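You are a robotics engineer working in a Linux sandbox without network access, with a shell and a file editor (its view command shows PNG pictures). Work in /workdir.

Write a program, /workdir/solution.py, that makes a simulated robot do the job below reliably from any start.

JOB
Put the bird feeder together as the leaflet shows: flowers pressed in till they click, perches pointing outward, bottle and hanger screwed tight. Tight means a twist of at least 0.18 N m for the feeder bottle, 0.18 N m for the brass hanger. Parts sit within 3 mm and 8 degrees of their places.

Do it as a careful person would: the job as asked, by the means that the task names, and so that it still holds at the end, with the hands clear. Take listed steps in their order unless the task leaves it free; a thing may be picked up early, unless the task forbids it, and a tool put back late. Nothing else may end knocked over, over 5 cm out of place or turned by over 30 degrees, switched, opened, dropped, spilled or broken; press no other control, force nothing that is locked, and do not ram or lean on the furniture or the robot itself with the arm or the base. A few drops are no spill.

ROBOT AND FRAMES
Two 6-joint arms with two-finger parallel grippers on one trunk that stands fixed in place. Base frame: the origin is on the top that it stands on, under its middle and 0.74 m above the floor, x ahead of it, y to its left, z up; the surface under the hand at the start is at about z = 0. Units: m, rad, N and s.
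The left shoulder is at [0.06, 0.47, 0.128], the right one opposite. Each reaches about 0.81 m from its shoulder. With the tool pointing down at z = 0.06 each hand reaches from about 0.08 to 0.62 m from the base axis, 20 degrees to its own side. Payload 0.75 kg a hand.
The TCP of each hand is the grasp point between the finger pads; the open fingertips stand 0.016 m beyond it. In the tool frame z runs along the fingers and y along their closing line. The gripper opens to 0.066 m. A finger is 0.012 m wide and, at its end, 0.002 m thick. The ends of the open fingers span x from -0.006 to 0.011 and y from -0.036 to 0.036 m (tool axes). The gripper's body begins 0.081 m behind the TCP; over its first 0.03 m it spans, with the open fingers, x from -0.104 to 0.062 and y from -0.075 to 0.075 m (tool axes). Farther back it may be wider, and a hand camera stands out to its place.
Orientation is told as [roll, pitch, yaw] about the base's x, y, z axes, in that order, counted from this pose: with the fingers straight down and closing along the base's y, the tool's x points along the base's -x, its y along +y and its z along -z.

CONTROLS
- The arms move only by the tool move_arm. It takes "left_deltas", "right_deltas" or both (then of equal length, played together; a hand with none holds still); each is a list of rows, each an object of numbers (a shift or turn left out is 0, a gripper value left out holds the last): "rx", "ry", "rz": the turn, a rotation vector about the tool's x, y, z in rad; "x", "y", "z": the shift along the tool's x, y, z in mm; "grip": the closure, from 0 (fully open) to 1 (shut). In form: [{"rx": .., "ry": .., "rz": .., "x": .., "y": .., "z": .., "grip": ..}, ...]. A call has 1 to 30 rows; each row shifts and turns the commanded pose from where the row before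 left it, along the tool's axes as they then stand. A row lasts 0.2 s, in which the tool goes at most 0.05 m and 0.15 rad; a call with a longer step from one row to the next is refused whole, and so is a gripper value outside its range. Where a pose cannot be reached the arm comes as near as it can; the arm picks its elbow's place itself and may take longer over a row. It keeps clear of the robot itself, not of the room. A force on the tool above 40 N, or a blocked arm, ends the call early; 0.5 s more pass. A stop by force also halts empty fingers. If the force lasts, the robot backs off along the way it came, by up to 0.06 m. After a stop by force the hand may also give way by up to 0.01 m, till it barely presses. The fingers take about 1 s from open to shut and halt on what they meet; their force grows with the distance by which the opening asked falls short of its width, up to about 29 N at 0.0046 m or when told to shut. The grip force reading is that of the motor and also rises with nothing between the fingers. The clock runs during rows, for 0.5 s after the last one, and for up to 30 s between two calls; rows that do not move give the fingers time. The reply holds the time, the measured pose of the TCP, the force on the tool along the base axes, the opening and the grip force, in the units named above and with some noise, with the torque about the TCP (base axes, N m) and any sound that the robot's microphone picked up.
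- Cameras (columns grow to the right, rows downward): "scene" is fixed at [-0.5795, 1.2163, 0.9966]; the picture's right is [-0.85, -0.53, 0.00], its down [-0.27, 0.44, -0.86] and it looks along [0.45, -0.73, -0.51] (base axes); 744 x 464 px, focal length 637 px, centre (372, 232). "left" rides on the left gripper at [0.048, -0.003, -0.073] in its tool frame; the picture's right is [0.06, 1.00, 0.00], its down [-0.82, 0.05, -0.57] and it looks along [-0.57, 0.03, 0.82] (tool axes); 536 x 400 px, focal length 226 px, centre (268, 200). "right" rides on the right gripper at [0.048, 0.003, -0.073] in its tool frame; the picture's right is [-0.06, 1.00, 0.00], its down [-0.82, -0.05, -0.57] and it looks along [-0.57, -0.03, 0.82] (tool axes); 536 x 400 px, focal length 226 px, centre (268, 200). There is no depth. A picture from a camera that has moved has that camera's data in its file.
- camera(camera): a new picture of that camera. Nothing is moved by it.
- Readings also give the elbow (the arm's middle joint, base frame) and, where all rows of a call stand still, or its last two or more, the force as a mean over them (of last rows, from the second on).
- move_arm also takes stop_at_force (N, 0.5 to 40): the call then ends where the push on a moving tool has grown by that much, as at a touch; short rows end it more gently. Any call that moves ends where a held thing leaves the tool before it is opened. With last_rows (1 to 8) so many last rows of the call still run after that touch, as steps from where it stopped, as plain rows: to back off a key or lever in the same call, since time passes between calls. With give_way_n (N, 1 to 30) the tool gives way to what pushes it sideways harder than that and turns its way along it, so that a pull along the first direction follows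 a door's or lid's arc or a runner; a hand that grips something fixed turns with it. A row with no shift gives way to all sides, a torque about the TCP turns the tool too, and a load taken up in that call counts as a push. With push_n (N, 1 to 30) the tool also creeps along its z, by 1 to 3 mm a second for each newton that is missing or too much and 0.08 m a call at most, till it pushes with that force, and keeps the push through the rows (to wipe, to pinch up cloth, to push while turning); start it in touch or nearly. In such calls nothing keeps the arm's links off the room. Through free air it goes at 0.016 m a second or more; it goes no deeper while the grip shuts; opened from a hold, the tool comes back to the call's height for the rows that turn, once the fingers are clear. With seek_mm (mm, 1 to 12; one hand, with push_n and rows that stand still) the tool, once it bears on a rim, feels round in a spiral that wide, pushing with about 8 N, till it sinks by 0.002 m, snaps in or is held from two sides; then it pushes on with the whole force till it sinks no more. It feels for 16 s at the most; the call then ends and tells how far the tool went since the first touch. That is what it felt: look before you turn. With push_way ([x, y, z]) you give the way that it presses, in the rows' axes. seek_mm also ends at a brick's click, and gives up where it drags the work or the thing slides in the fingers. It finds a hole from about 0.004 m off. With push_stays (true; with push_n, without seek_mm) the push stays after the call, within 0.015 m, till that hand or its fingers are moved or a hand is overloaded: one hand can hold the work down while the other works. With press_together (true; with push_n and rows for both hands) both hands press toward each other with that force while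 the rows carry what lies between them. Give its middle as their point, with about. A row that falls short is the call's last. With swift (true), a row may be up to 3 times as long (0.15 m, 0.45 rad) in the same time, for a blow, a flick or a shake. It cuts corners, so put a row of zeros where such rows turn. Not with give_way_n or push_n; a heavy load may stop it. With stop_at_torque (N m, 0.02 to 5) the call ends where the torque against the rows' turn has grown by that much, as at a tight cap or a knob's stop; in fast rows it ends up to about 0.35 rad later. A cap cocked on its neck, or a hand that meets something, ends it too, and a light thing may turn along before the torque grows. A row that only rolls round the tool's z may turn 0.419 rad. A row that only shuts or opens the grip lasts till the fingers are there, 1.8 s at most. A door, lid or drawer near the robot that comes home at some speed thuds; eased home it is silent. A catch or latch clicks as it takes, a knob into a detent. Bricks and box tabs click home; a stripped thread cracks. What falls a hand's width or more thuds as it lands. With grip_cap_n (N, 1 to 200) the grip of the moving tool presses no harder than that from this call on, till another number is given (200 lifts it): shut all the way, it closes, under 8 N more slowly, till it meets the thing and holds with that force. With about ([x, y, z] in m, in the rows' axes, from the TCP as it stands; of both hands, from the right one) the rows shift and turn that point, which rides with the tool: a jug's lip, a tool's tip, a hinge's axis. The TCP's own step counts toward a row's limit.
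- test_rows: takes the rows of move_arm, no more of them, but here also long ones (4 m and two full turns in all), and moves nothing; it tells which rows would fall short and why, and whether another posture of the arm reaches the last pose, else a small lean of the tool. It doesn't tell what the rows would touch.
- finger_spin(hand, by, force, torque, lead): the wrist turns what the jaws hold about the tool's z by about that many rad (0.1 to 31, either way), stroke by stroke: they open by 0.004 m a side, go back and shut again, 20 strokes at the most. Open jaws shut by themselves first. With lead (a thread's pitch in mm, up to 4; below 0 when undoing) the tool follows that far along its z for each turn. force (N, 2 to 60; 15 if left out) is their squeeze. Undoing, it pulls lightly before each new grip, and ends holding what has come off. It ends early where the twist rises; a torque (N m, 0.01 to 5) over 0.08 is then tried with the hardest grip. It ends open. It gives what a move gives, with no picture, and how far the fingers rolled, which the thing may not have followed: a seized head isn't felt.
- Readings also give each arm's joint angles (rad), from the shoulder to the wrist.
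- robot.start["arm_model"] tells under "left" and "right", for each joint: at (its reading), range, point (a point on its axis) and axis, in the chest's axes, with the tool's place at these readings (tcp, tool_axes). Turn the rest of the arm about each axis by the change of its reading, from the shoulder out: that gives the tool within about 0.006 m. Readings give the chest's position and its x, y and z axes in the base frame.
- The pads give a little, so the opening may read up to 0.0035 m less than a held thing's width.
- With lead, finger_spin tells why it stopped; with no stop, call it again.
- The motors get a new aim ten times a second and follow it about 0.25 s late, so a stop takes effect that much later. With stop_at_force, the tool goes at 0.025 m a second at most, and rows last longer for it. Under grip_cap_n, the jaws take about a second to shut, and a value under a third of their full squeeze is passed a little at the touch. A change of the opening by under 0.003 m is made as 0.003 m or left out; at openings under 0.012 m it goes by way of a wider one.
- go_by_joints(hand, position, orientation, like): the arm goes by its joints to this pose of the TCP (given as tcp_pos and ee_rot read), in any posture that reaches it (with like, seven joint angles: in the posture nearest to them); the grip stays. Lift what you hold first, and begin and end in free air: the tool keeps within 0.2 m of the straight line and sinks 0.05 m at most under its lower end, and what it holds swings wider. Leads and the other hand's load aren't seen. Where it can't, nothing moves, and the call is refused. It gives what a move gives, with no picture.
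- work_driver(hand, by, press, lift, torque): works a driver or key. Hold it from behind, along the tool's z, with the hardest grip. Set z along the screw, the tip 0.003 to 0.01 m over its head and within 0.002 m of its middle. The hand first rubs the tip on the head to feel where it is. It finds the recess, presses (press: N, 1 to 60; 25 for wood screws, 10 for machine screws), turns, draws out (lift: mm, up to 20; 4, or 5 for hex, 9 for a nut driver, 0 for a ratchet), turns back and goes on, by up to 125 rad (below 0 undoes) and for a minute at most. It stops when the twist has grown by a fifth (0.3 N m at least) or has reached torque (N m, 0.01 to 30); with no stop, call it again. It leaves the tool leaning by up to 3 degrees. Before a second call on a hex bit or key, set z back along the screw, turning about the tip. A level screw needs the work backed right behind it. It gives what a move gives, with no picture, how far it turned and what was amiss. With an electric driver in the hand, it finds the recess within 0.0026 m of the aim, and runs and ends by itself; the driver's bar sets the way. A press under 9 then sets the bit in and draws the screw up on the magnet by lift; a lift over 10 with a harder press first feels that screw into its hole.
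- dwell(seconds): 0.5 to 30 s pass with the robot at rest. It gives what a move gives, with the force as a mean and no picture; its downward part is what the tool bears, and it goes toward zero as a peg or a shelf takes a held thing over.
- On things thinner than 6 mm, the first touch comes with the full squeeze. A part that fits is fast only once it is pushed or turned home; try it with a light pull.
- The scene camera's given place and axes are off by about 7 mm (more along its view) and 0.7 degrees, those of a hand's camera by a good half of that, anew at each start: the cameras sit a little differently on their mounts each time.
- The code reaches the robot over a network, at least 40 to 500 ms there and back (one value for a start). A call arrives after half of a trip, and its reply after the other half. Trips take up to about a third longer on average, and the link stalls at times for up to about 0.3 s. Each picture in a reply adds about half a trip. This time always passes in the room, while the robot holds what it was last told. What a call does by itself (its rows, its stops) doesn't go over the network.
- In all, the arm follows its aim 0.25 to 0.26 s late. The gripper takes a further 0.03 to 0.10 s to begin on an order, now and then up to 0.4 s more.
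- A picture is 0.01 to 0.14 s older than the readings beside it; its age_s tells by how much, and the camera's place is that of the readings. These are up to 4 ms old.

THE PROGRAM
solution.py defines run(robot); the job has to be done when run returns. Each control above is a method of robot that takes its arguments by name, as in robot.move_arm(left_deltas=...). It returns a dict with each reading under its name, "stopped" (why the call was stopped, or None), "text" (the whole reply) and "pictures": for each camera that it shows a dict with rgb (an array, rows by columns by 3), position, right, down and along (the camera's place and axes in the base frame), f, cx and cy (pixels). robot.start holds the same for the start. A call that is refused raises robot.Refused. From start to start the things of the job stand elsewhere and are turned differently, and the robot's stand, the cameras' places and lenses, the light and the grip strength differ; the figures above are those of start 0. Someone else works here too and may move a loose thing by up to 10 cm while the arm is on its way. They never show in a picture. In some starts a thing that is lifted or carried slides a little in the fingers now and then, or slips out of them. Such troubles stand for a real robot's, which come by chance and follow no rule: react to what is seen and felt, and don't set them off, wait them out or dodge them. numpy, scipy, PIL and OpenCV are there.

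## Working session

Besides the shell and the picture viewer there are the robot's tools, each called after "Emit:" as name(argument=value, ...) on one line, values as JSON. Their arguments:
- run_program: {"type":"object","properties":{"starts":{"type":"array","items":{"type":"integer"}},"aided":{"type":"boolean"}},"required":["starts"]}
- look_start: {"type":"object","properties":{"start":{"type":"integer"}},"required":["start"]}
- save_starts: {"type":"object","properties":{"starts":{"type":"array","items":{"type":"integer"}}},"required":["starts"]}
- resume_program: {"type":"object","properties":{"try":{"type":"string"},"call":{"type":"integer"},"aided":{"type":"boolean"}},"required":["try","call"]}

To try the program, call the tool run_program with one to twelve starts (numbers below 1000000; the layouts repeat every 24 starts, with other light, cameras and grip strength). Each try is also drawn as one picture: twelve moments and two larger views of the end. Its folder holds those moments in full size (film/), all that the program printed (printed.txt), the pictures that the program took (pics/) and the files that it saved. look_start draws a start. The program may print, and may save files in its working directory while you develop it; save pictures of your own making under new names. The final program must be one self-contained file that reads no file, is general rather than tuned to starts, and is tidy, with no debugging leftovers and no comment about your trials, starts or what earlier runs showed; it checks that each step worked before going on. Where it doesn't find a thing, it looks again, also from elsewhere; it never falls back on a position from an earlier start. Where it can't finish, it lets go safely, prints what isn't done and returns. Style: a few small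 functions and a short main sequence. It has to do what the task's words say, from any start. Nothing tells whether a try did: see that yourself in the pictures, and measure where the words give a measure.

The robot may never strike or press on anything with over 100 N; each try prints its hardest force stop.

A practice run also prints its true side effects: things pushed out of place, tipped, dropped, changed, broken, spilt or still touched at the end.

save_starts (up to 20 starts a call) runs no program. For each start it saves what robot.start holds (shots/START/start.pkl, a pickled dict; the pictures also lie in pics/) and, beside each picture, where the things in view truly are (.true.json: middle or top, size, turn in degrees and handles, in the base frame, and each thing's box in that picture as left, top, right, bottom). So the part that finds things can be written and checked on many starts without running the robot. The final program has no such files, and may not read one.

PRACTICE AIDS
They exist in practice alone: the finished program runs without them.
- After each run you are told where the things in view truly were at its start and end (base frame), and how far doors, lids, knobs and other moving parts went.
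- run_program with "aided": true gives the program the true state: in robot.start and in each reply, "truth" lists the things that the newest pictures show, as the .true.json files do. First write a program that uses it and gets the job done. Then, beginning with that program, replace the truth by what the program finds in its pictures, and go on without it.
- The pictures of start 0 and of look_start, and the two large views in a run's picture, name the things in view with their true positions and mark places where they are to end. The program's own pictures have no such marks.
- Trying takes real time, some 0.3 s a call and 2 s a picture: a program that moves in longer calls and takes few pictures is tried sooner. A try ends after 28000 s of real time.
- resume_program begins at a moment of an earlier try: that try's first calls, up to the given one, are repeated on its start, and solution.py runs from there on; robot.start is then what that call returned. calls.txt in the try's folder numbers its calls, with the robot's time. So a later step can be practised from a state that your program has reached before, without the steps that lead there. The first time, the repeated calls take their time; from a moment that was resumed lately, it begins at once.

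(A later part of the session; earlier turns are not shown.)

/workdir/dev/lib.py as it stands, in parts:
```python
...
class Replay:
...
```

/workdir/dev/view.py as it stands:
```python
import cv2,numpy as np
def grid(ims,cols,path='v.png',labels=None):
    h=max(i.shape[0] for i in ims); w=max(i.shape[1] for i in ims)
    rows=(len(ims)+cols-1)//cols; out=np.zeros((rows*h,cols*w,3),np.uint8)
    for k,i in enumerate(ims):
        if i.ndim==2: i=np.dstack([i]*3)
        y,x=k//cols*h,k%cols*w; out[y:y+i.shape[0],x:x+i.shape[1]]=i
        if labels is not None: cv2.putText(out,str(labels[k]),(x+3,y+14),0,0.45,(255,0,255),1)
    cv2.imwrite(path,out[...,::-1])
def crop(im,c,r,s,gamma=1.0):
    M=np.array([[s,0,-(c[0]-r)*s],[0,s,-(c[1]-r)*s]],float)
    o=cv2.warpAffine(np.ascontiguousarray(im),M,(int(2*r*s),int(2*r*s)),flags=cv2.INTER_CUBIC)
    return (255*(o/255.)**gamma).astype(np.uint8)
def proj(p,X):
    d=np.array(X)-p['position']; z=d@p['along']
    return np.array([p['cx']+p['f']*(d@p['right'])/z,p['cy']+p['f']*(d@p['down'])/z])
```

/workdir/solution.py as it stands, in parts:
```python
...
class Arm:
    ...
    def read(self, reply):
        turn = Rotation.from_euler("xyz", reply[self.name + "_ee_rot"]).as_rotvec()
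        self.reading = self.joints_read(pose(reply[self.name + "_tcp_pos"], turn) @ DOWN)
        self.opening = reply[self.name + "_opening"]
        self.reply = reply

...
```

```bash
cd /workdir/dev; timeout 400 python - <<'E'
from lib import *
import time
ns={}; exec(compile(open('/workdir/solution.py').read(),'solution.py','exec'),ns)
r=Replay('034_start153'); t=time.time()
try: ns['run'](r); print('replayed to the end', r.i, len(r.L))
except End as e: print('replay diverged at', e, 'of', len(r.L))
print(round(time.time()-t))
E
cmp /workdir/solution.py /workdir/final_v11.py
```

```text
Flower 1 of 4 is on.
Flower 2 of 4 is on.
Flower 3 of 4 is on.
Flower 4 of 4 is on.
Perch 1 of 4 is on.
Perch 2 of 4 is on.
Perch 3 of 4 is on.
Perch 4 of 4 is on.
Seal 1 of 1 is on.
Bottle 1 of 1 is on.
The bottle is tight, at a twist of 0.59 N m.
Moat 1 of 1 is on.
Hanger 1 of 1 is on.
The hanger is tight, at a twist of 0.32 N m.
The feeder is put together.
replayed to the end 710 710
111
```

Emit:
run_program(starts=[156,157,158,159,160,161,162,163,164,165,166,167])

```text
start 156: the program ran to its end; ended at 1357 s after 767 calls; force stops 0; side effects: none; picture: runs/036_start156/film.png
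truly, at the start (base frame, m): feeder dish middle [0.325, 0.048, 0.022], turned 18.0 degrees; black perch middle [0.326, -0.37, 0.008], turned -21.0 degrees; black perch middle [0.08, -0.113, 0.008], turned -158.0 degrees; black perch middle [0.132, -0.336, 0.008], turned 149.0 degrees; black perch middle [0.42, -0.206, 0.008], turned 45.0 degrees; white seal middle [0.076, 0.17, 0.005], turned -57.0 degrees; green ant moat middle [0.22, 0.438, 0.011], turned -103.0 degrees; yellow flower middle [0.508, 0.27, 0.013], turned -16.0 degrees; yellow flower middle [0.426, 0.259, 0.013], turned -114.0 degrees; yellow flower middle [0.363, 0.217, 0.013], turned 21.0 degrees; yellow flower middle [0.118, -0.012, 0.013], turned 89.0 degrees; feeder bottle middle [0.364, 0.464, 0.029], turned -155.0 degrees; brass hanger middle [0.239, -0.432, 0.009], turned 179.0 degrees; flower holder middle [0.23, 0.26, 0.008], turned -90.0 degrees; perch holder middle [0.28, -0.185, 0.009], turned -90.0 degrees; leaflet middle [0.59, -0.077, 0.133], turned -80.0 degrees
truly, at the end (base frame, m): feeder dish middle [0.262, 0.023, 0.022], turned 100.0 degrees; black perch middle [0.168, 0.006, 0.025], turned -170.0 degrees; black perch middle [0.355, 0.039, 0.025], turned 10.0 degrees; black perch middle [0.245, 0.116, 0.025], turned 102.0 degrees; black perch middle [0.278, -0.07, 0.025], turned -77.0 degrees; white seal middle [0.261, 0.023, 0.028], turned -153.0 degrees; green ant moat middle [0.262, 0.022, 0.169], turned 56.0 degrees; yellow flower middle [0.27, -0.026, 0.039], turned 98.0 degrees; yellow flower middle [0.311, 0.031, 0.039], turned -134.0 degrees; yellow flower middle [0.253, 0.072, 0.039], turned -33.0 degrees; yellow flower middle [0.212, 0.014, 0.039], turned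 -125.0 degrees; feeder bottle middle [0.262, 0.023, 0.111], turned 51.0 degrees; brass hanger middle [0.262, 0.023, 0.203], turned 97.0 degrees; flower holder middle [0.23, 0.26, 0.008], turned -90.0 degrees; perch holder middle [0.28, -0.185, 0.009], turned -90.0 degrees
Flower 1 of 4 is on.
Flower 2 of 4 is on.
Flower 3 of 4 is on.
Flower 4 of 4 is on.
Perch 1 of 4 is on.
Perch 2 of 4 is on.
Setback: the right arm is blocked on its way
Perch 3 of 4 is on.
Perch 4 of 4 is on.
Seal 1 of 1 is on.
Bottle 1 of 1 is on.
The bottle is tight, at a twist of 0.44 N m.
Moat 1 of 1 is on.
Hanger 1 of 1 is on.
The hanger is tight, at a twist of 0.29 N m.
The feeder is put together.

start 157: the program ran to its end; ended at 1347 s after 774 calls; force stops 0; side effects: none; picture: runs/036_start157/film.png
truly, at the start (base frame, m): feeder dish middle [0.328, -0.096, 0.022], turned 64.0 degrees; black perch middle [0.15, -0.136, 0.008], turned -67.0 degrees; black perch middle [0.529, -0.294, 0.008], turned 41.0 degrees; black perch middle [0.201, -0.472, 0.008], turned -116.0 degrees; black perch middle [0.159, -0.333, 0.008], turned -169.0 degrees; white seal middle [0.375, 0.317, 0.005], turned 149.0 degrees; green ant moat middle [0.108, 0.075, 0.011], turned -135.0 degrees; yellow flower middle [0.213, 0.136, 0.013], turned -137.0 degrees; yellow flower middle [0.117, 0.29, 0.013], turned -146.0 degrees; yellow flower middle [0.263, 0.192, 0.013], turned -175.0 degrees; yellow flower middle [0.497, -0.167, 0.013], turned 91.0 degrees; feeder bottle middle [0.552, 0.185, 0.029], turned 5.0 degrees; brass hanger middle [0.403, -0.46, 0.009], turned -73.0 degrees; perch holder middle [0.33, -0.335, 0.009], turned -90.0 degrees; flower holder middle [0.355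, 0.122, 0.008], turned -97.0 degrees
truly, at the end (base frame, m): feeder dish middle [0.257, -0.039, 0.022], turned 35.0 degrees; black perch middle [0.202, 0.039, 0.025], turned 125.0 degrees; black perch middle [0.335, 0.016, 0.025], turned 36.0 degrees; black perch middle [0.179, -0.093, 0.025], turned -144.0 degrees; black perch middle [0.312, -0.116, 0.025], turned -54.0 degrees; white seal middle [0.257, -0.038, 0.028], turned 110.0 degrees; green ant moat middle [0.257, -0.038, 0.169], turned -159.0 degrees; yellow flower middle [0.228, 0.002, 0.039], turned -29.0 degrees; yellow flower middle [0.216, -0.067, 0.039], turned -20.0 degrees; yellow flower middle [0.298, -0.01, 0.039], turned -107.0 degrees; yellow flower middle [0.285, -0.08, 0.039], turned -83.0 degrees; feeder bottle middle [0.257, -0.039, 0.111], turned -170.0 degrees; brass hanger middle [0.257, -0.039, 0.203], turned -171.0 degrees; perch holder middle [0.33, -0.335, 0.009], turned -90.0 degrees
Setback: the flower is not where it was
Flower 1 of 4 is on.
Flower 2 of 4 is on.
Flower 3 of 4 is on.
Flower 4 of 4 is on.
Perch 1 of 4 is on.
Perch 2 of 4 is on.
Perch 3 of 4 is on.
Perch 4 of 4 is on.
Seal 1 of 1 is on.
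Bottle 1 of 1 is on.
The bottle is tight, at a twist of 0.61 N m.
Moat 1 of 1 is on.
Hanger 1 of 1 is on.
The hanger is tight, at a twist of 0.31 N m.
The feeder is put together.

start 158: the program ran to its end; ended at 1267 s after 726 calls; force stops 0; side effects: none; picture: runs/036_start158/film.png
truly, at the start (base frame, m): feeder dish middle [0.412, 0.08, 0.022], turned 90.0 degrees; black perch middle [0.427, -0.281, 0.008], turned 10.0 degrees; black perch middle [0.151, -0.07, 0.008], turned 154.0 degrees; black perch middle [0.452, -0.073, 0.008], turned 144.0 degrees; black perch middle [0.309, -0.336, 0.008], turned 62.0 degrees; white seal middle [0.403, 0.219, 0.005], turned 76.0 degrees; green ant moat middle [0.196, 0.518, 0.011], turned -97.0 degrees; yellow flower middle [0.489, 0.325, 0.013], turned 161.0 degrees; yellow flower middle [0.239, 0.189, 0.013], turned -17.0 degrees; yellow flower middle [0.184, 0.398, 0.013], turned 133.0 degrees; yellow flower middle [0.426, 0.326, 0.013], turned -99.0 degrees; feeder bottle middle [0.343, 0.468, 0.029], turned 150.0 degrees; brass hanger middle [0.497, -0.233, 0.009], turned -81.0 degrees; perch holder middle [0.33, -0.135, 0.009], turned -90.0 degrees; flower holder middle [0.28, 0.31, 0.008], turned -90.0 degrees; leaflet middle [0.695, 0.196, 0.133], turned -97.0 degrees
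truly, at the end (base frame, m): feeder dish middle [0.215, 0.045, 0.022], turned -78.0 degrees; black perch middle [0.235, -0.048, 0.025], turned -78.0 degrees; black perch middle [0.308, 0.065, 0.025], turned 12.0 degrees; black perch middle [0.195, 0.138, 0.025], turned 102.0 degrees; black perch middle [0.123, 0.025, 0.025], turned -166.0 degrees; white seal middle [0.215, 0.045, 0.028], turned -18.0 degrees; green ant moat middle [0.216, 0.045, 0.169], turned -43.0 degrees; yellow flower middle [0.264, 0.056, 0.039], turned 101.0 degrees; yellow flower middle [0.205, 0.094, 0.039], turned -48.0 degrees; yellow flower middle [0.166, 0.035, 0.039], turned 73.0 degrees; yellow flower middle [0.226, -0.004, 0.039], turned 53.0 degrees; feeder bottle middle [0.215, 0.045, 0.111], turned 17.0 degrees; brass hanger middle [0.215, 0.045, 0.203], turned -128.0 degrees; flower holder middle [0.28, 0.31, 0.008], turned -90.0 degrees; perch holder middle [0.33, -0.135, 0.009], turned -90.0 degrees
Flower 1 of 4 is on.
Flower 2 of 4 is on.
Flower 3 of 4 is on.
Flower 4 of 4 is on.
Perch 1 of 4 is on.
Perch 2 of 4 is on.
Perch 3 of 4 is on.
Perch 4 of 4 is on.
Seal 1 of 1 is on.
Setback: the bottle is not where it was
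Bottle 1 of 1 is on.
The bottle is tight, at a twist of 0.53 N m.
Moat 1 of 1 is on.
Hanger 1 of 1 is on.
The hanger is tight, at a twist of 0.33 N m.
The feeder is put together.

start 159: the program ran to its end; ended at 1637 s after 892 calls; force stops 0; side effects: none; picture: runs/036_start159/film.png
truly, at the start (base frame, m): feeder dish middle [0.401, -0.002, 0.022], turned -3.0 degrees; black perch middle [0.525, -0.138, 0.008], turned 55.0 degrees; black perch middle [0.109, -0.248, 0.008], turned -29.0 degrees; black perch middle [0.144, -0.148, 0.008], turned -116.0 degrees; black perch middle [0.182, -0.299, 0.008], turned -76.0 degrees; white seal middle [0.424, 0.216, 0.005], turned -88.0 degrees; green ant moat middle [0.514, 0.174, 0.011], turned 118.0 degrees; yellow flower middle [0.386, 0.134, 0.013], turned -75.0 degrees; yellow flower middle [0.423, 0.282, 0.013], turned 38.0 degrees; yellow flower middle [0.443, 0.183, 0.009], turned 15.0 degrees; feeder bottle middle [0.448, 0.395, 0.029], turned -160.0 degrees; brass hanger middle [0.257, -0.441, 0.009], turned -46.0 degrees; perch holder middle [0.33, -0.235, 0.009], turned -90.0 degrees; flower holder middle [0.28, 0.21, 0.008], turned -90.0 degrees; leaflet middle [0.689, 0.053, 0.133], turned -93.0 degrees
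truly, at the end (base frame, m): feeder dish middle [0.224, -0.004, 0.022], turned -164.0 degrees; black perch middle [0.316, 0.023, 0.025], turned 16.0 degrees; black perch middle [0.251, -0.095, 0.025], turned -74.0 degrees; black perch middle [0.133, -0.031, 0.025], turned -164.0 degrees; black perch middle [0.198, 0.087, 0.025], turned 107.0 degrees; green ant moat middle [0.225, -0.005, 0.169], turned 75.0 degrees; yellow flower middle [0.21, 0.044, 0.039], turned -119.0 degrees; yellow flower middle [0.176, -0.018, 0.039], turned 21.0 degrees; yellow flower middle [0.272, 0.01, 0.039], turned -156.0 degrees; yellow flower middle [0.238, -0.052, 0.039], turned 170.0 degrees; feeder bottle middle [0.224, -0.004, 0.111], turned 32.0 degrees; brass hanger middle [0.224, -0.004, 0.203], turned 15.0 degrees; perch holder middle [0.33, -0.235, 0.009], turned -90.0 degrees; flower holder middle [0.28, 0.21, 0.008], turned -90.0 degrees
Flower 1 of 4 is on.
Flower 2 of 4 is on.
Flower 3 of 4 is on.
Flower 4 of 4 is on.
Perch 1 of 4 is on.
Perch 2 of 4 is on.
Perch 3 of 4 is on.
Perch 4 of 4 is on.
Setback: a perch did not stay in its place
Setback: there is no way to move the perch
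Setback: there is no way to move the perch
Setback: there is no way to move the perch
Perch 4 of 4 is on.
Seal 1 of 1 is on.
Bottle 1 of 1 is on.
The bottle is tight, at a twist of 0.57 N m.
Moat 1 of 1 is on.
Hanger 1 of 1 is on.
The hanger is tight, at a twist of 0.32 N m.
The feeder is put together.

start 160: the program ran to its end; ended at 1681 s after 789 calls; force stops 0; side effects: none; picture: runs/036_start160/film.png
truly, at the start (base frame, m): feeder dish middle [0.482, 0.116, 0.022], turned -112.0 degrees; black perch middle [0.166, 0.016, 0.008], turned -5.0 degrees; black perch middle [0.563, -0.165, 0.008], turned -6.0 degrees; black perch middle [0.388, -0.489, 0.008], turned -4.0 degrees; black perch middle [0.195, -0.079, 0.008], turned 67.0 degrees; white seal middle [0.142, 0.09, 0.005], turned 136.0 degrees; green ant moat middle [0.189, 0.425, 0.011], turned 76.0 degrees; yellow flower middle [0.407, -0.1, 0.013], turned -83.0 degrees; yellow flower middle [0.266, 0.394, 0.013], turned -158.0 degrees; yellow flower middle [0.484, 0.366, 0.013], turned -143.0 degrees; yellow flower middle [0.259, 0.036, 0.013], turned 40.0 degrees; feeder bottle middle [0.401, 0.459, 0.029], turned 6.0 degrees; brass hanger middle [0.287, -0.407, 0.009], turned 6.0 degrees; perch holder middle [0.33, -0.235, 0.009], turned -90.0 degrees; flower holder middle [0.28, 0.21, 0.008], turned -90.0 degrees; leaflet middle [0.726, -0.037, 0.133], turned -90.0 degrees
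truly, at the end (base frame, m): feeder dish middle [0.247, -0.02, 0.022], turned -168.0 degrees; black perch middle [0.153, -0.04, 0.025], turned -168.0 degrees; black perch middle [0.34, 0.0, 0.025], turned 12.0 degrees; black perch middle [0.267, -0.113, 0.025], turned -78.0 degrees; black perch middle [0.227, 0.073, 0.025], turned 102.0 degrees; white seal middle [0.247, -0.019, 0.028], turned 146.0 degrees; green ant moat middle [0.247, -0.02, 0.169], turned 162.0 degrees; yellow flower middle [0.198, -0.03, 0.039], turned 62.0 degrees; yellow flower middle [0.236, 0.029, 0.039], turned 105.0 degrees; yellow flower middle [0.257, -0.069, 0.039], turned 7.0 degrees; yellow flower middle [0.295, -0.009, 0.039], turned 173.0 degrees; feeder bottle middle [0.247, -0.02, 0.111], turned -55.0 degrees; brass hanger middle [0.247, -0.02, 0.203], turned 12.0 degrees; perch holder middle [0.33, -0.235, 0.009], turned -90.0 degrees; flower holder middle [0.28, 0.21, 0.008], turned -90.0 degrees
Flower 1 of 4 is on.
Flower 2 of 4 is on.
Flower 3 of 4 is on.
Flower 4 of 4 is on.
Perch 1 of 4 is on.
Perch 2 of 4 is on.
Perch 3 of 4 is on.
Perch 4 of 4 is on.
Seal 1 of 1 is on.
Bottle 1 of 1 is on.
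The bottle is tight, at a twist of 0.60 N m.
Moat 1 of 1 is on.
Hanger 1 of 1 is on.
The hanger is tight, at a twist of 0.29 N m.
The feeder is put together.

start 161: the program ran to its end; ended at 1601 s after 734 calls; force stops 0; side effects: none; picture: runs/036_start161/film.png
truly, at the start (base frame, m): feeder dish middle [0.354, 0.014, 0.022], turned -163.0 degrees; black perch middle [0.491, -0.233, 0.008], turned 168.0 degrees; black perch middle [0.367, -0.406, 0.008], turned 172.0 degrees; black perch middle [0.194, 0.077, 0.008], turned 107.0 degrees; black perch middle [0.109, -0.135, 0.008], turned 95.0 degrees; white seal middle [0.418, 0.357, 0.005], turned -96.0 degrees; green ant moat middle [0.191, 0.432, 0.011], turned -16.0 degrees; yellow flower middle [0.393, 0.158, 0.013], turned 12.0 degrees; yellow flower middle [0.504, -0.063, 0.013], turned -9.0 degrees; yellow flower middle [0.222, 0.362, 0.013], turned 110.0 degrees; yellow flower middle [0.498, 0.242, 0.013], turned -55.0 degrees; feeder bottle middle [0.531, 0.365, 0.029], turned -71.0 degrees; brass hanger middle [0.099, -0.038, 0.009], turned -83.0 degrees; perch holder middle [0.33, -0.235, 0.009], turned -90.0 degrees; flower holder middle [0.28, 0.21, 0.008], turned -90.0 degrees
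truly, at the end (base frame, m): feeder dish middle [0.239, 0.018, 0.022], turned -79.0 degrees; black perch middle [0.257, -0.075, 0.025], turned -77.0 degrees; black perch middle [0.222, 0.112, 0.025], turned 101.0 degrees; black perch middle [0.332, 0.036, 0.025], turned 12.0 degrees; black perch middle [0.146, 0.001, 0.025], turned -169.0 degrees; white seal middle [0.239, 0.019, 0.028], turned -71.0 degrees; green ant moat middle [0.239, 0.018, 0.169], turned 70.0 degrees; yellow flower middle [0.288, 0.028, 0.039], turned 23.0 degrees; yellow flower middle [0.19, 0.009, 0.039], turned 165.0 degrees; yellow flower middle [0.23, 0.068, 0.039], turned 43.0 degrees; yellow flower middle [0.248, -0.031, 0.039], turned -177.0 degrees; feeder bottle middle [0.239, 0.018, 0.111], turned 18.0 degrees; brass hanger middle [0.239, 0.018, 0.203], turned -82.0 degrees; perch holder middle [0.33, -0.235, 0.009], turned -90.0 degrees; flower holder middle [0.28, 0.21, 0.008], turned -90.0 degrees
Flower 1 of 4 is on.
Flower 2 of 4 is on.
Flower 3 of 4 is on.
Flower 4 of 4 is on.
Perch 1 of 4 is on.
Perch 2 of 4 is on.
Perch 3 of 4 is on.
Perch 4 of 4 is on.
Seal 1 of 1 is on.
Bottle 1 of 1 is on.
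The bottle is tight, at a twist of 0.45 N m.
Moat 1 of 1 is on.
Hanger 1 of 1 is on.
The hanger is tight, at a twist of 0.32 N m.
The feeder is put together.

start 162: the program ran to its end; ended at 1384 s after 768 calls; force stops 0; side effects: none; picture: runs/036_start162/film.png
truly, at the start (base frame, m): feeder dish middle [0.468, -0.018, 0.022], turned 67.0 degrees; black perch middle [0.478, -0.2, 0.008], turned -120.0 degrees; black perch middle [0.25, -0.089, 0.008], turned 101.0 degrees; black perch middle [0.302, -0.404, 0.008], turned -84.0 degrees; black perch middle [0.107, 0.041, 0.008], turned -138.0 degrees; white seal middle [0.374, 0.307, 0.005], turned -83.0 degrees; green ant moat middle [0.332, 0.394, 0.011], turned -131.0 degrees; yellow flower middle [0.314, 0.013, 0.013], turned 154.0 degrees; yellow flower middle [0.184, 0.382, 0.013], turned 53.0 degrees; yellow flower middle [0.46, 0.24, 0.013], turned -67.0 degrees; yellow flower middle [0.244, -0.039, 0.013], turned -153.0 degrees; feeder bottle middle [0.296, 0.24, 0.029], turned -43.0 degrees; brass hanger middle [0.204, -0.299, 0.009], turned 11.0 degrees; perch holder middle [0.33, -0.235, 0.009], turned -90.0 degrees; flower holder middle [0.187, 0.173, 0.008], turned -79.0 degrees; leaflet middle [0.719, -0.103, 0.133], turned -92.0 degrees
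truly, at the end (base frame, m): feeder dish middle [0.23, -0.018, 0.022], turned -46.0 degrees; black perch middle [0.296, -0.086, 0.025], turned -46.0 degrees; black perch middle [0.164, 0.05, 0.025], turned 136.0 degrees; black perch middle [0.162, -0.084, 0.025], turned -136.0 degrees; black perch middle [0.298, 0.048, 0.025], turned 44.0 degrees; green ant moat middle [0.231, -0.019, 0.169], turned -44.0 degrees; yellow flower middle [0.266, 0.017, 0.039], turned -57.0 degrees; yellow flower middle [0.195, 0.018, 0.039], turned 23.0 degrees; yellow flower middle [0.265, -0.054, 0.039], turned 21.0 degrees; yellow flower middle [0.194, -0.052, 0.039], turned -171.0 degrees; feeder bottle middle [0.23, -0.018, 0.111], turned 57.0 degrees; brass hanger middle [0.23, -0.018, 0.203], turned 53.0 degrees; perch holder middle [0.33, -0.235, 0.009], turned -90.0 degrees; flower holder middle [0.187, 0.173, 0.008], turned -79.0 degrees
Flower 1 of 4 is on.
Flower 2 of 4 is on.
Flower 3 of 4 is on.
Flower 4 of 4 is on.
Perch 1 of 4 is on.
Perch 2 of 4 is on.
Perch 3 of 4 is on.
Perch 4 of 4 is on.
Seal 1 of 1 is on.
Bottle 1 of 1 is on.
The bottle is tight, at a twist of 0.41 N m.
Setback: the moat is not where it was
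Moat 1 of 1 is on.
Hanger 1 of 1 is on.
The hanger is tight, at a twist of 0.37 N m.
The feeder is put together.

start 163: the program ran to its end; ended at 1618 s after 789 calls; force stops 0; side effects: none; picture: runs/036_start163/film.png
truly, at the start (base frame, m): feeder dish middle [0.451, -0.077, 0.022], turned -10.0 degrees; black perch middle [0.306, -0.452, 0.008], turned 174.0 degrees; black perch middle [0.27, -0.175, 0.008], turned -153.0 degrees; black perch middle [0.188, -0.127, 0.008], turned -87.0 degrees; black perch middle [0.525, -0.308, 0.008], turned 37.0 degrees; white seal middle [0.399, 0.112, 0.005], turned 76.0 degrees; yellow flower middle [0.38, 0.252, 0.013], turned 29.0 degrees; yellow flower middle [0.267, -0.037, 0.013], turned -175.0 degrees; yellow flower middle [0.483, 0.164, 0.013], turned -118.0 degrees; yellow flower middle [0.302, 0.239, 0.013], turned 75.0 degrees; brass hanger middle [0.135, -0.237, 0.009], turned -61.0 degrees; flower holder middle [0.28, 0.11, 0.008], turned -90.0 degrees; perch holder middle [0.33, -0.335, 0.009], turned -90.0 degrees
truly, at the end (base frame, m): feeder dish middle [0.315, -0.066, 0.022], turned -25.0 degrees; black perch middle [0.401, -0.106, 0.025], turned -23.0 degrees; black perch middle [0.354, 0.02, 0.025], turned 65.0 degrees; black perch middle [0.228, -0.027, 0.025], turned 155.0 degrees; black perch middle [0.275, -0.153, 0.025], turned -114.0 degrees; white seal middle [0.315, -0.066, 0.028], turned -82.0 degrees; green ant moat middle [0.315, -0.067, 0.169], turned -7.0 degrees; yellow flower middle [0.36, -0.087, 0.039], turned -174.0 degrees; yellow flower middle [0.269, -0.045, 0.039], turned 131.0 degrees; yellow flower middle [0.294, -0.112, 0.039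], turned 97.0 degrees; yellow flower middle [0.336, -0.021, 0.039], turned -175.0 degrees; feeder bottle middle [0.315, -0.066, 0.111], turned -148.0 degrees; brass hanger middle [0.315, -0.066, 0.203], turned -132.0 degrees; perch holder middle [0.33, -0.335, 0.009], turned -90.0 degrees
Flower 1 of 4 is on.
Flower 2 of 4 is on.
Flower 3 of 4 is on.
Flower 4 of 4 is on.
Perch 1 of 4 is on.
Perch 2 of 4 is on.
Perch 3 of 4 is on.
Perch 4 of 4 is on.
Seal 1 of 1 is on.
Bottle 1 of 1 is on.
The bottle is tight, at a twist of 0.59 N m.
Moat 1 of 1 is on.
Hanger 1 of 1 is on.
The hanger is tight, at a twist of 0.28 N m.
The feeder is put together.

start 164: the program ran to its end; ended at 2809 s after 1285 calls; force stops 0; side effects: none; picture: runs/036_start164/film.png
truly, at the start (base frame, m): feeder dish middle [0.48, -0.007, 0.022], turned -51.0 degrees; black perch middle [0.348, -0.298, 0.019], turned 79.0 degrees; black perch middle [0.182, 0.092, 0.008], turned 131.0 degrees; black perch middle [0.15, -0.335, 0.008], turned -91.0 degrees; black perch middle [0.226, -0.292, 0.008], turned -78.0 degrees; white seal middle [0.421, 0.179, 0.005], turned -109.0 degrees; green ant moat middle [0.291, 0.482, 0.011], turned -49.0 degrees; yellow flower middle [0.301, 0.077, 0.013], turned 169.0 degrees; yellow flower middle [0.289, -0.113, 0.013], turned 136.0 degrees; yellow flower middle [0.183, 0.197, 0.013], turned -86.0 degrees; yellow flower middle [0.424, 0.184, 0.009], turned 34.0 degrees; feeder bottle middle [0.463, 0.313, 0.029], turned 15.0 degrees; brass hanger middle [0.341, -0.421, 0.009], turned 3.0 degrees; flower holder middle [0.28, 0.21, 0.008], turned -90.0 degrees; perch holder middle [0.368, -0.229, 0.009], turned -86.0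 degrees; leaflet middle [0.741, 0.021, 0.133], turned -88.0 degrees
truly, at the end (base frame, m): feeder dish middle [0.23, -0.05, 0.022], turned 38.0 degrees; black perch middle [0.155, -0.109, 0.025], turned -140.0 degrees; black perch middle [0.171, 0.024, 0.025], turned 131.0 degrees; black perch middle [0.305, 0.009, 0.025], turned 38.0 degrees; black perch middle [0.288, -0.125, 0.025], turned -51.0 degrees; white seal middle [0.23, -0.05, 0.028], turned 96.0 degrees; green ant moat middle [0.229, -0.05, 0.169], turned 97.0 degrees; yellow flower middle [0.269, -0.019, 0.039], turned -72.0 degrees; yellow flower middle [0.19, -0.081, 0.039], turned 129.0 degrees; yellow flower middle [0.199, -0.01, 0.039], turned 29.0 degrees; yellow flower middle [0.261, -0.089, 0.039], turned 25.0 degrees; feeder bottle middle [0.23, -0.05, 0.111], turned 91.0 degrees; brass hanger middle [0.23, -0.05, 0.203], turned 10.0 degrees; perch holder middle [0.369, -0.229, 0.009], turned -86.0 degrees; flower holder middle [0.28, 0.21, 0.008], turned -90.0 degrees
Flower 1 of 4 is on.
Flower 2 of 4 is on.
Flower 3 of 4 is on.
Flower 4 of 4 is on.
Perch 1 of 4 is on.
Setback: there is no way to move the perch
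Setback: the perch is not where it was
Perch 2 of 4 is on.
Perch 3 of 4 is on.
Setback: the perch is not where it was
Setback: the perch is not where it was
Setback: the perch is not where it was
Setback: there is no way to move the perch
Setback: the perch is not where it was
Setback: the perch cannot be gripped where it lies
Perch 4 of 4 is on.
Setback: a perch did not stay in its place
Perch 4 of 4 is on.
Seal 1 of 1 is on.
Bottle 1 of 1 is on.
The bottle is tight, at a twist of 0.55 N m.
Moat 1 of 1 is on.
Hanger 1 of 1 is on.
The hanger is tight, at a twist of 0.29 N m.
The feeder is put together.

start 165: the program ran to its end; ended at 1314 s after 746 calls; force stops 2, the hardest at 40 N; side effects: none; picture: runs/036_start165/film.png
truly, at the start (base frame, m): feeder dish middle [0.402, -0.002, 0.022], turned -98.0 degrees; black perch middle [0.477, -0.339, 0.008], turned 5.0 degrees; black perch middle [0.084, -0.081, 0.008], turned 132.0 degrees; black perch middle [0.313, -0.452, 0.008], turned -88.0 degrees; black perch middle [0.458, -0.21, 0.008], turned 151.0 degrees; white seal middle [0.411, 0.157, 0.005], turned -120.0 degrees; green ant moat middle [0.316, 0.33, 0.011], turned 130.0 degrees; yellow flower middle [0.231, 0.038, 0.013], turned 69.0 degrees; yellow flower middle [0.182, 0.11, 0.013], turned 67.0 degrees; yellow flower middle [0.171, 0.283, 0.013], turned 31.0 degrees; yellow flower middle [0.428, 0.291, 0.013], turned -115.0 degrees; feeder bottle middle [0.23, 0.457, 0.029], turned 92.0 degrees; brass hanger middle [0.142, -0.288, 0.009], turned 29.0 degrees; perch holder middle [0.33, -0.235, 0.009], turned -90.0 degrees; flower holder middle [0.28, 0.21, 0.008], turned -90.0 degrees; leaflet middle [0.666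, 0.075, 0.133], turned -79.0 degrees
truly, at the end (base frame, m): feeder dish middle [0.239, -0.021, 0.022], turned -48.0 degrees; black perch middle [0.304, -0.091, 0.025], turned -48.0 degrees; black perch middle [0.17, -0.085, 0.025], turned -136.0 degrees; black perch middle [0.309, 0.044, 0.025], turned 42.0 degrees; black perch middle [0.175, 0.049, 0.025], turned 133.0 degrees; white seal middle [0.24, -0.021, 0.028], turned -125.0 degrees; green ant moat middle [0.24, -0.021, 0.169], turned -57.0 degrees; yellow flower middle [0.203, -0.054, 0.039], turned -174.0 degrees; yellow flower middle [0.206, 0.016, 0.039], turned 96.0 degrees; yellow flower middle [0.276, 0.013, 0.039], turned 59.0 degrees; yellow flower middle [0.273, -0.057, 0.039], turned 59.0 degrees; feeder bottle middle [0.239, -0.021, 0.111], turned 178.0 degrees; brass hanger middle [0.239, -0.021, 0.203], turned -124.0 degrees; perch holder middle [0.33, -0.235, 0.009], turned -90.0 degrees; flower holder middle [0.28, 0.21, 0.008], turned -90.0 degrees
Flower 1 of 4 is on.
Flower 2 of 4 is on.
Flower 3 of 4 is on.
Flower 4 of 4 is on.
Perch 1 of 4 is on.
Perch 2 of 4 is on.
Perch 3 of 4 is on.
Perch 4 of 4 is on.
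Seal 1 of 1 is on.
Bottle 1 of 1 is on.
The bottle is tight, at a twist of 0.52 N m.
Moat 1 of 1 is on.
Hanger 1 of 1 is on.
The hanger is tight, at a twist of 0.37 N m.
The feeder is put together.

start 166: the program ran to its end; ended at 2735 s after 1034 calls; force stops 0; side effects: none; picture: runs/036_start166/film.png
truly, at the start (base frame, m): feeder dish middle [0.422, 0.064, 0.022], turned 169.0 degrees; black perch middle [0.064, 0.09, 0.008], turned -132.0 degrees; black perch middle [0.147, 0.102, 0.008], turned -175.0 degrees; black perch middle [0.453, -0.144, 0.008], turned 123.0 degrees; black perch middle [0.253, -0.236, 0.015], turned 167.0 degrees; white seal middle [0.243, 0.196, 0.005], turned -157.0 degrees; green ant moat middle [0.203, 0.491, 0.011], turned -83.0 degrees; yellow flower middle [0.452, 0.348, 0.013], turned 86.0 degrees; yellow flower middle [0.502, 0.304, 0.013], turned -70.0 degrees; yellow flower middle [0.327, 0.366, 0.013], turned -138.0 degrees; yellow flower middle [0.349, 0.237, 0.013], turned -2.0 degrees; feeder bottle middle [0.331, 0.525, 0.029], turned -1.0 degrees; brass hanger middle [0.098, -0.154, 0.009], turned 31.0 degrees; perch holder middle [0.28, -0.135, 0.009], turned -90.0 degrees; flower holder middle [0.23, 0.31, 0.008], turned -90.0 degrees; leaflet middle [0.671, 0.039, 0.133], turned -97.0 degrees
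truly, at the end (base frame, m): feeder dish middle [0.29, 0.056, 0.022], turned -89.0 degrees; black perch middle [0.385, 0.057, 0.025], turned 1.0 degrees; black perch middle [0.195, 0.055, 0.025], turned 179.0 degrees; black perch middle [0.263, -0.04, 0.012], turned 16.0 degrees; black perch middle [0.288, 0.15, 0.026], turned 92.0 degrees; white seal middle [0.243, 0.196, 0.005], turned -157.0 degrees; green ant moat middle [0.203, 0.491, 0.011], turned -83.0 degrees; yellow flower middle [0.24, 0.055, 0.039], turned 39.0 degrees; yellow flower middle [0.291, 0.006, 0.039], turned 81.0 degrees; yellow flower middle [0.34, 0.057, 0.039], turned 26.0 degrees; yellow flower middle [0.289, 0.106, 0.039], turned -19.0 degrees; feeder bottle middle [0.331, 0.525, 0.029], turned -1.0 degrees; brass hanger middle [0.098, -0.154, 0.009], turned 31.0 degrees; flower holder middle [0.23, 0.31, 0.008], turned -90.0 degrees; perch holder middle [0.28, -0.135, 0.009], turned -90.0 degrees
Flower 1 of 4 is on.
Flower 2 of 4 is on.
Flower 3 of 4 is on.
Flower 4 of 4 is on.
Perch 1 of 4 is on.
Perch 2 of 4 is on.
Perch 3 of 4 is on.
Perch 4 of 4 is on.
Setback: a perch did not stay in its place
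Setback: the perch is not where it was
Setback: the perch is not where it was
Setback: the perch is not where it was
Setback: the perch is not where it was
Setback: the perch cannot be gripped where it lies
Setback: there is no way to move the perch
Setback: there is no way to move the perch
Setback: there is no way to move the perch
Setback: there is no way to move the perch
Stopped: no perch is to be found. Not done: fitting 1 x perch, fitting 1 x seal, fitting 1 x bottle, fitting 1 x moat, fitting 1 x hanger.

start 167: the program ran to its end; ended at 1515 s after 794 calls; force stops 0; side effects: none; picture: runs/036_start167/film.png
truly, at the start (base frame, m): feeder dish middle [0.33, 0.1, 0.022], turned -45.0 degrees; black perch middle [0.47, -0.158, 0.008], turned -165.0 degrees; black perch middle [0.141, 0.015, 0.008], turned -167.0 degrees; black perch middle [0.343, -0.307, 0.008], turned -123.0 degrees; black perch middle [0.106, -0.069, 0.008], turned -23.0 degrees; white seal middle [0.487, 0.462, 0.005], turned -176.0 degrees; green ant moat middle [0.066, 0.23, 0.011], turned -144.0 degrees; yellow flower middle [0.444, 0.325, 0.013], turned 5.0 degrees; yellow flower middle [0.156, 0.102, 0.013], turned -112.0 degrees; yellow flower middle [0.514, 0.13, 0.013], turned -27.0 degrees; yellow flower middle [0.499, 0.234, 0.013], turned -73.0 degrees; feeder bottle middle [0.273, 0.452, 0.029], turned -18.0 degrees; brass hanger middle [0.495, -0.074, 0.009], turned 104.0 degrees; perch holder middle [0.33, -0.135, 0.009], turned -90.0 degrees; flower holder middle [0.28, 0.31, 0.008], turned -90.0 degrees; leaflet middle [0.665, 0.134, 0.133], turned -95.0 degrees
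truly, at the end (base frame, m): feeder dish middle [0.295, 0.063, 0.022], turned -108.0 degrees; black perch middle [0.385, 0.034, 0.025], turned -18.0 degrees; black perch middle [0.205, 0.093, 0.025], turned 162.0 degrees; black perch middle [0.266, -0.027, 0.025], turned -106.0 degrees; black perch middle [0.324, 0.154, 0.025], turned 75.0 degrees; white seal middle [0.295, 0.064, 0.028], turned -21.0 degrees; green ant moat middle [0.295, 0.063, 0.169], turned 33.0 degrees; yellow flower middle [0.311, 0.111, 0.039], turned -56.0 degrees; yellow flower middle [0.247, 0.079, 0.039], turned -115.0 degrees; yellow flower middle [0.279, 0.016, 0.039], turned -154.0 degrees; yellow flower middle [0.342, 0.048, 0.039], turned -122.0 degrees; feeder bottle middle [0.295, 0.063, 0.111], turned 98.0 degrees; brass hanger middle [0.295, 0.063, 0.203], turned 108.0 degrees; flower holder middle [0.28, 0.31, 0.008], turned -90.0 degrees; perch holder middle [0.33, -0.135, 0.009], turned -90.0 degrees
Setback: the dish is not where it was
Flower 1 of 4 is on.
Flower 2 of 4 is on.
Flower 3 of 4 is on.
Flower 4 of 4 is on.
Perch 1 of 4 is on.
Perch 2 of 4 is on.
Perch 3 of 4 is on.
Perch 4 of 4 is on.
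Seal 1 of 1 is on.
Bottle 1 of 1 is on.
The bottle is tight, at a twist of 0.61 N m.
Moat 1 of 1 is on.
Hanger 1 of 1 is on.
The hanger is tight, at a twist of 0.32 N m.
The feeder is put together.
```

```bash
cd /workdir; cmp solution.py final_v11.py && echo same; python - <<'E'
import cv2,glob,numpy as np
ims=[]
for s in (159,162,166,164):
    im=cv2.imread(f'/workdir/runs/036_start{s}/film.png')[600:1000,0:640]
    f=sorted(glob.glob(f'/workdir/runs/036_start{s}/film/*'))[-1]
    ims.append(cv2.resize(cv2.imread(f),None,fx=1.5,fy=1.5,interpolation=cv2.INTER_CUBIC))
    cv2.putText(ims[-1],str(s),(10,40),0,1.2,(255,255,255),2)
cv2.imwrite('/workdir/v.png',np.vstack([np.hstack(ims[:2]),np.hstack(ims[2:])]))
for s in (159,162):
    fs=sorted(glob.glob(f'/workdir/runs/036_start{s}/pics/*.png'))[-30:]
    rows=[cv2.resize(cv2.imread(f),(335,250)) for f in fs]
    cv2.imwrite(f'/workdir/v{s}.png',np.vstack([np.hstack(rows[i:i+6]) for i in range(0,30,6)]))
E
```

```text
same
```

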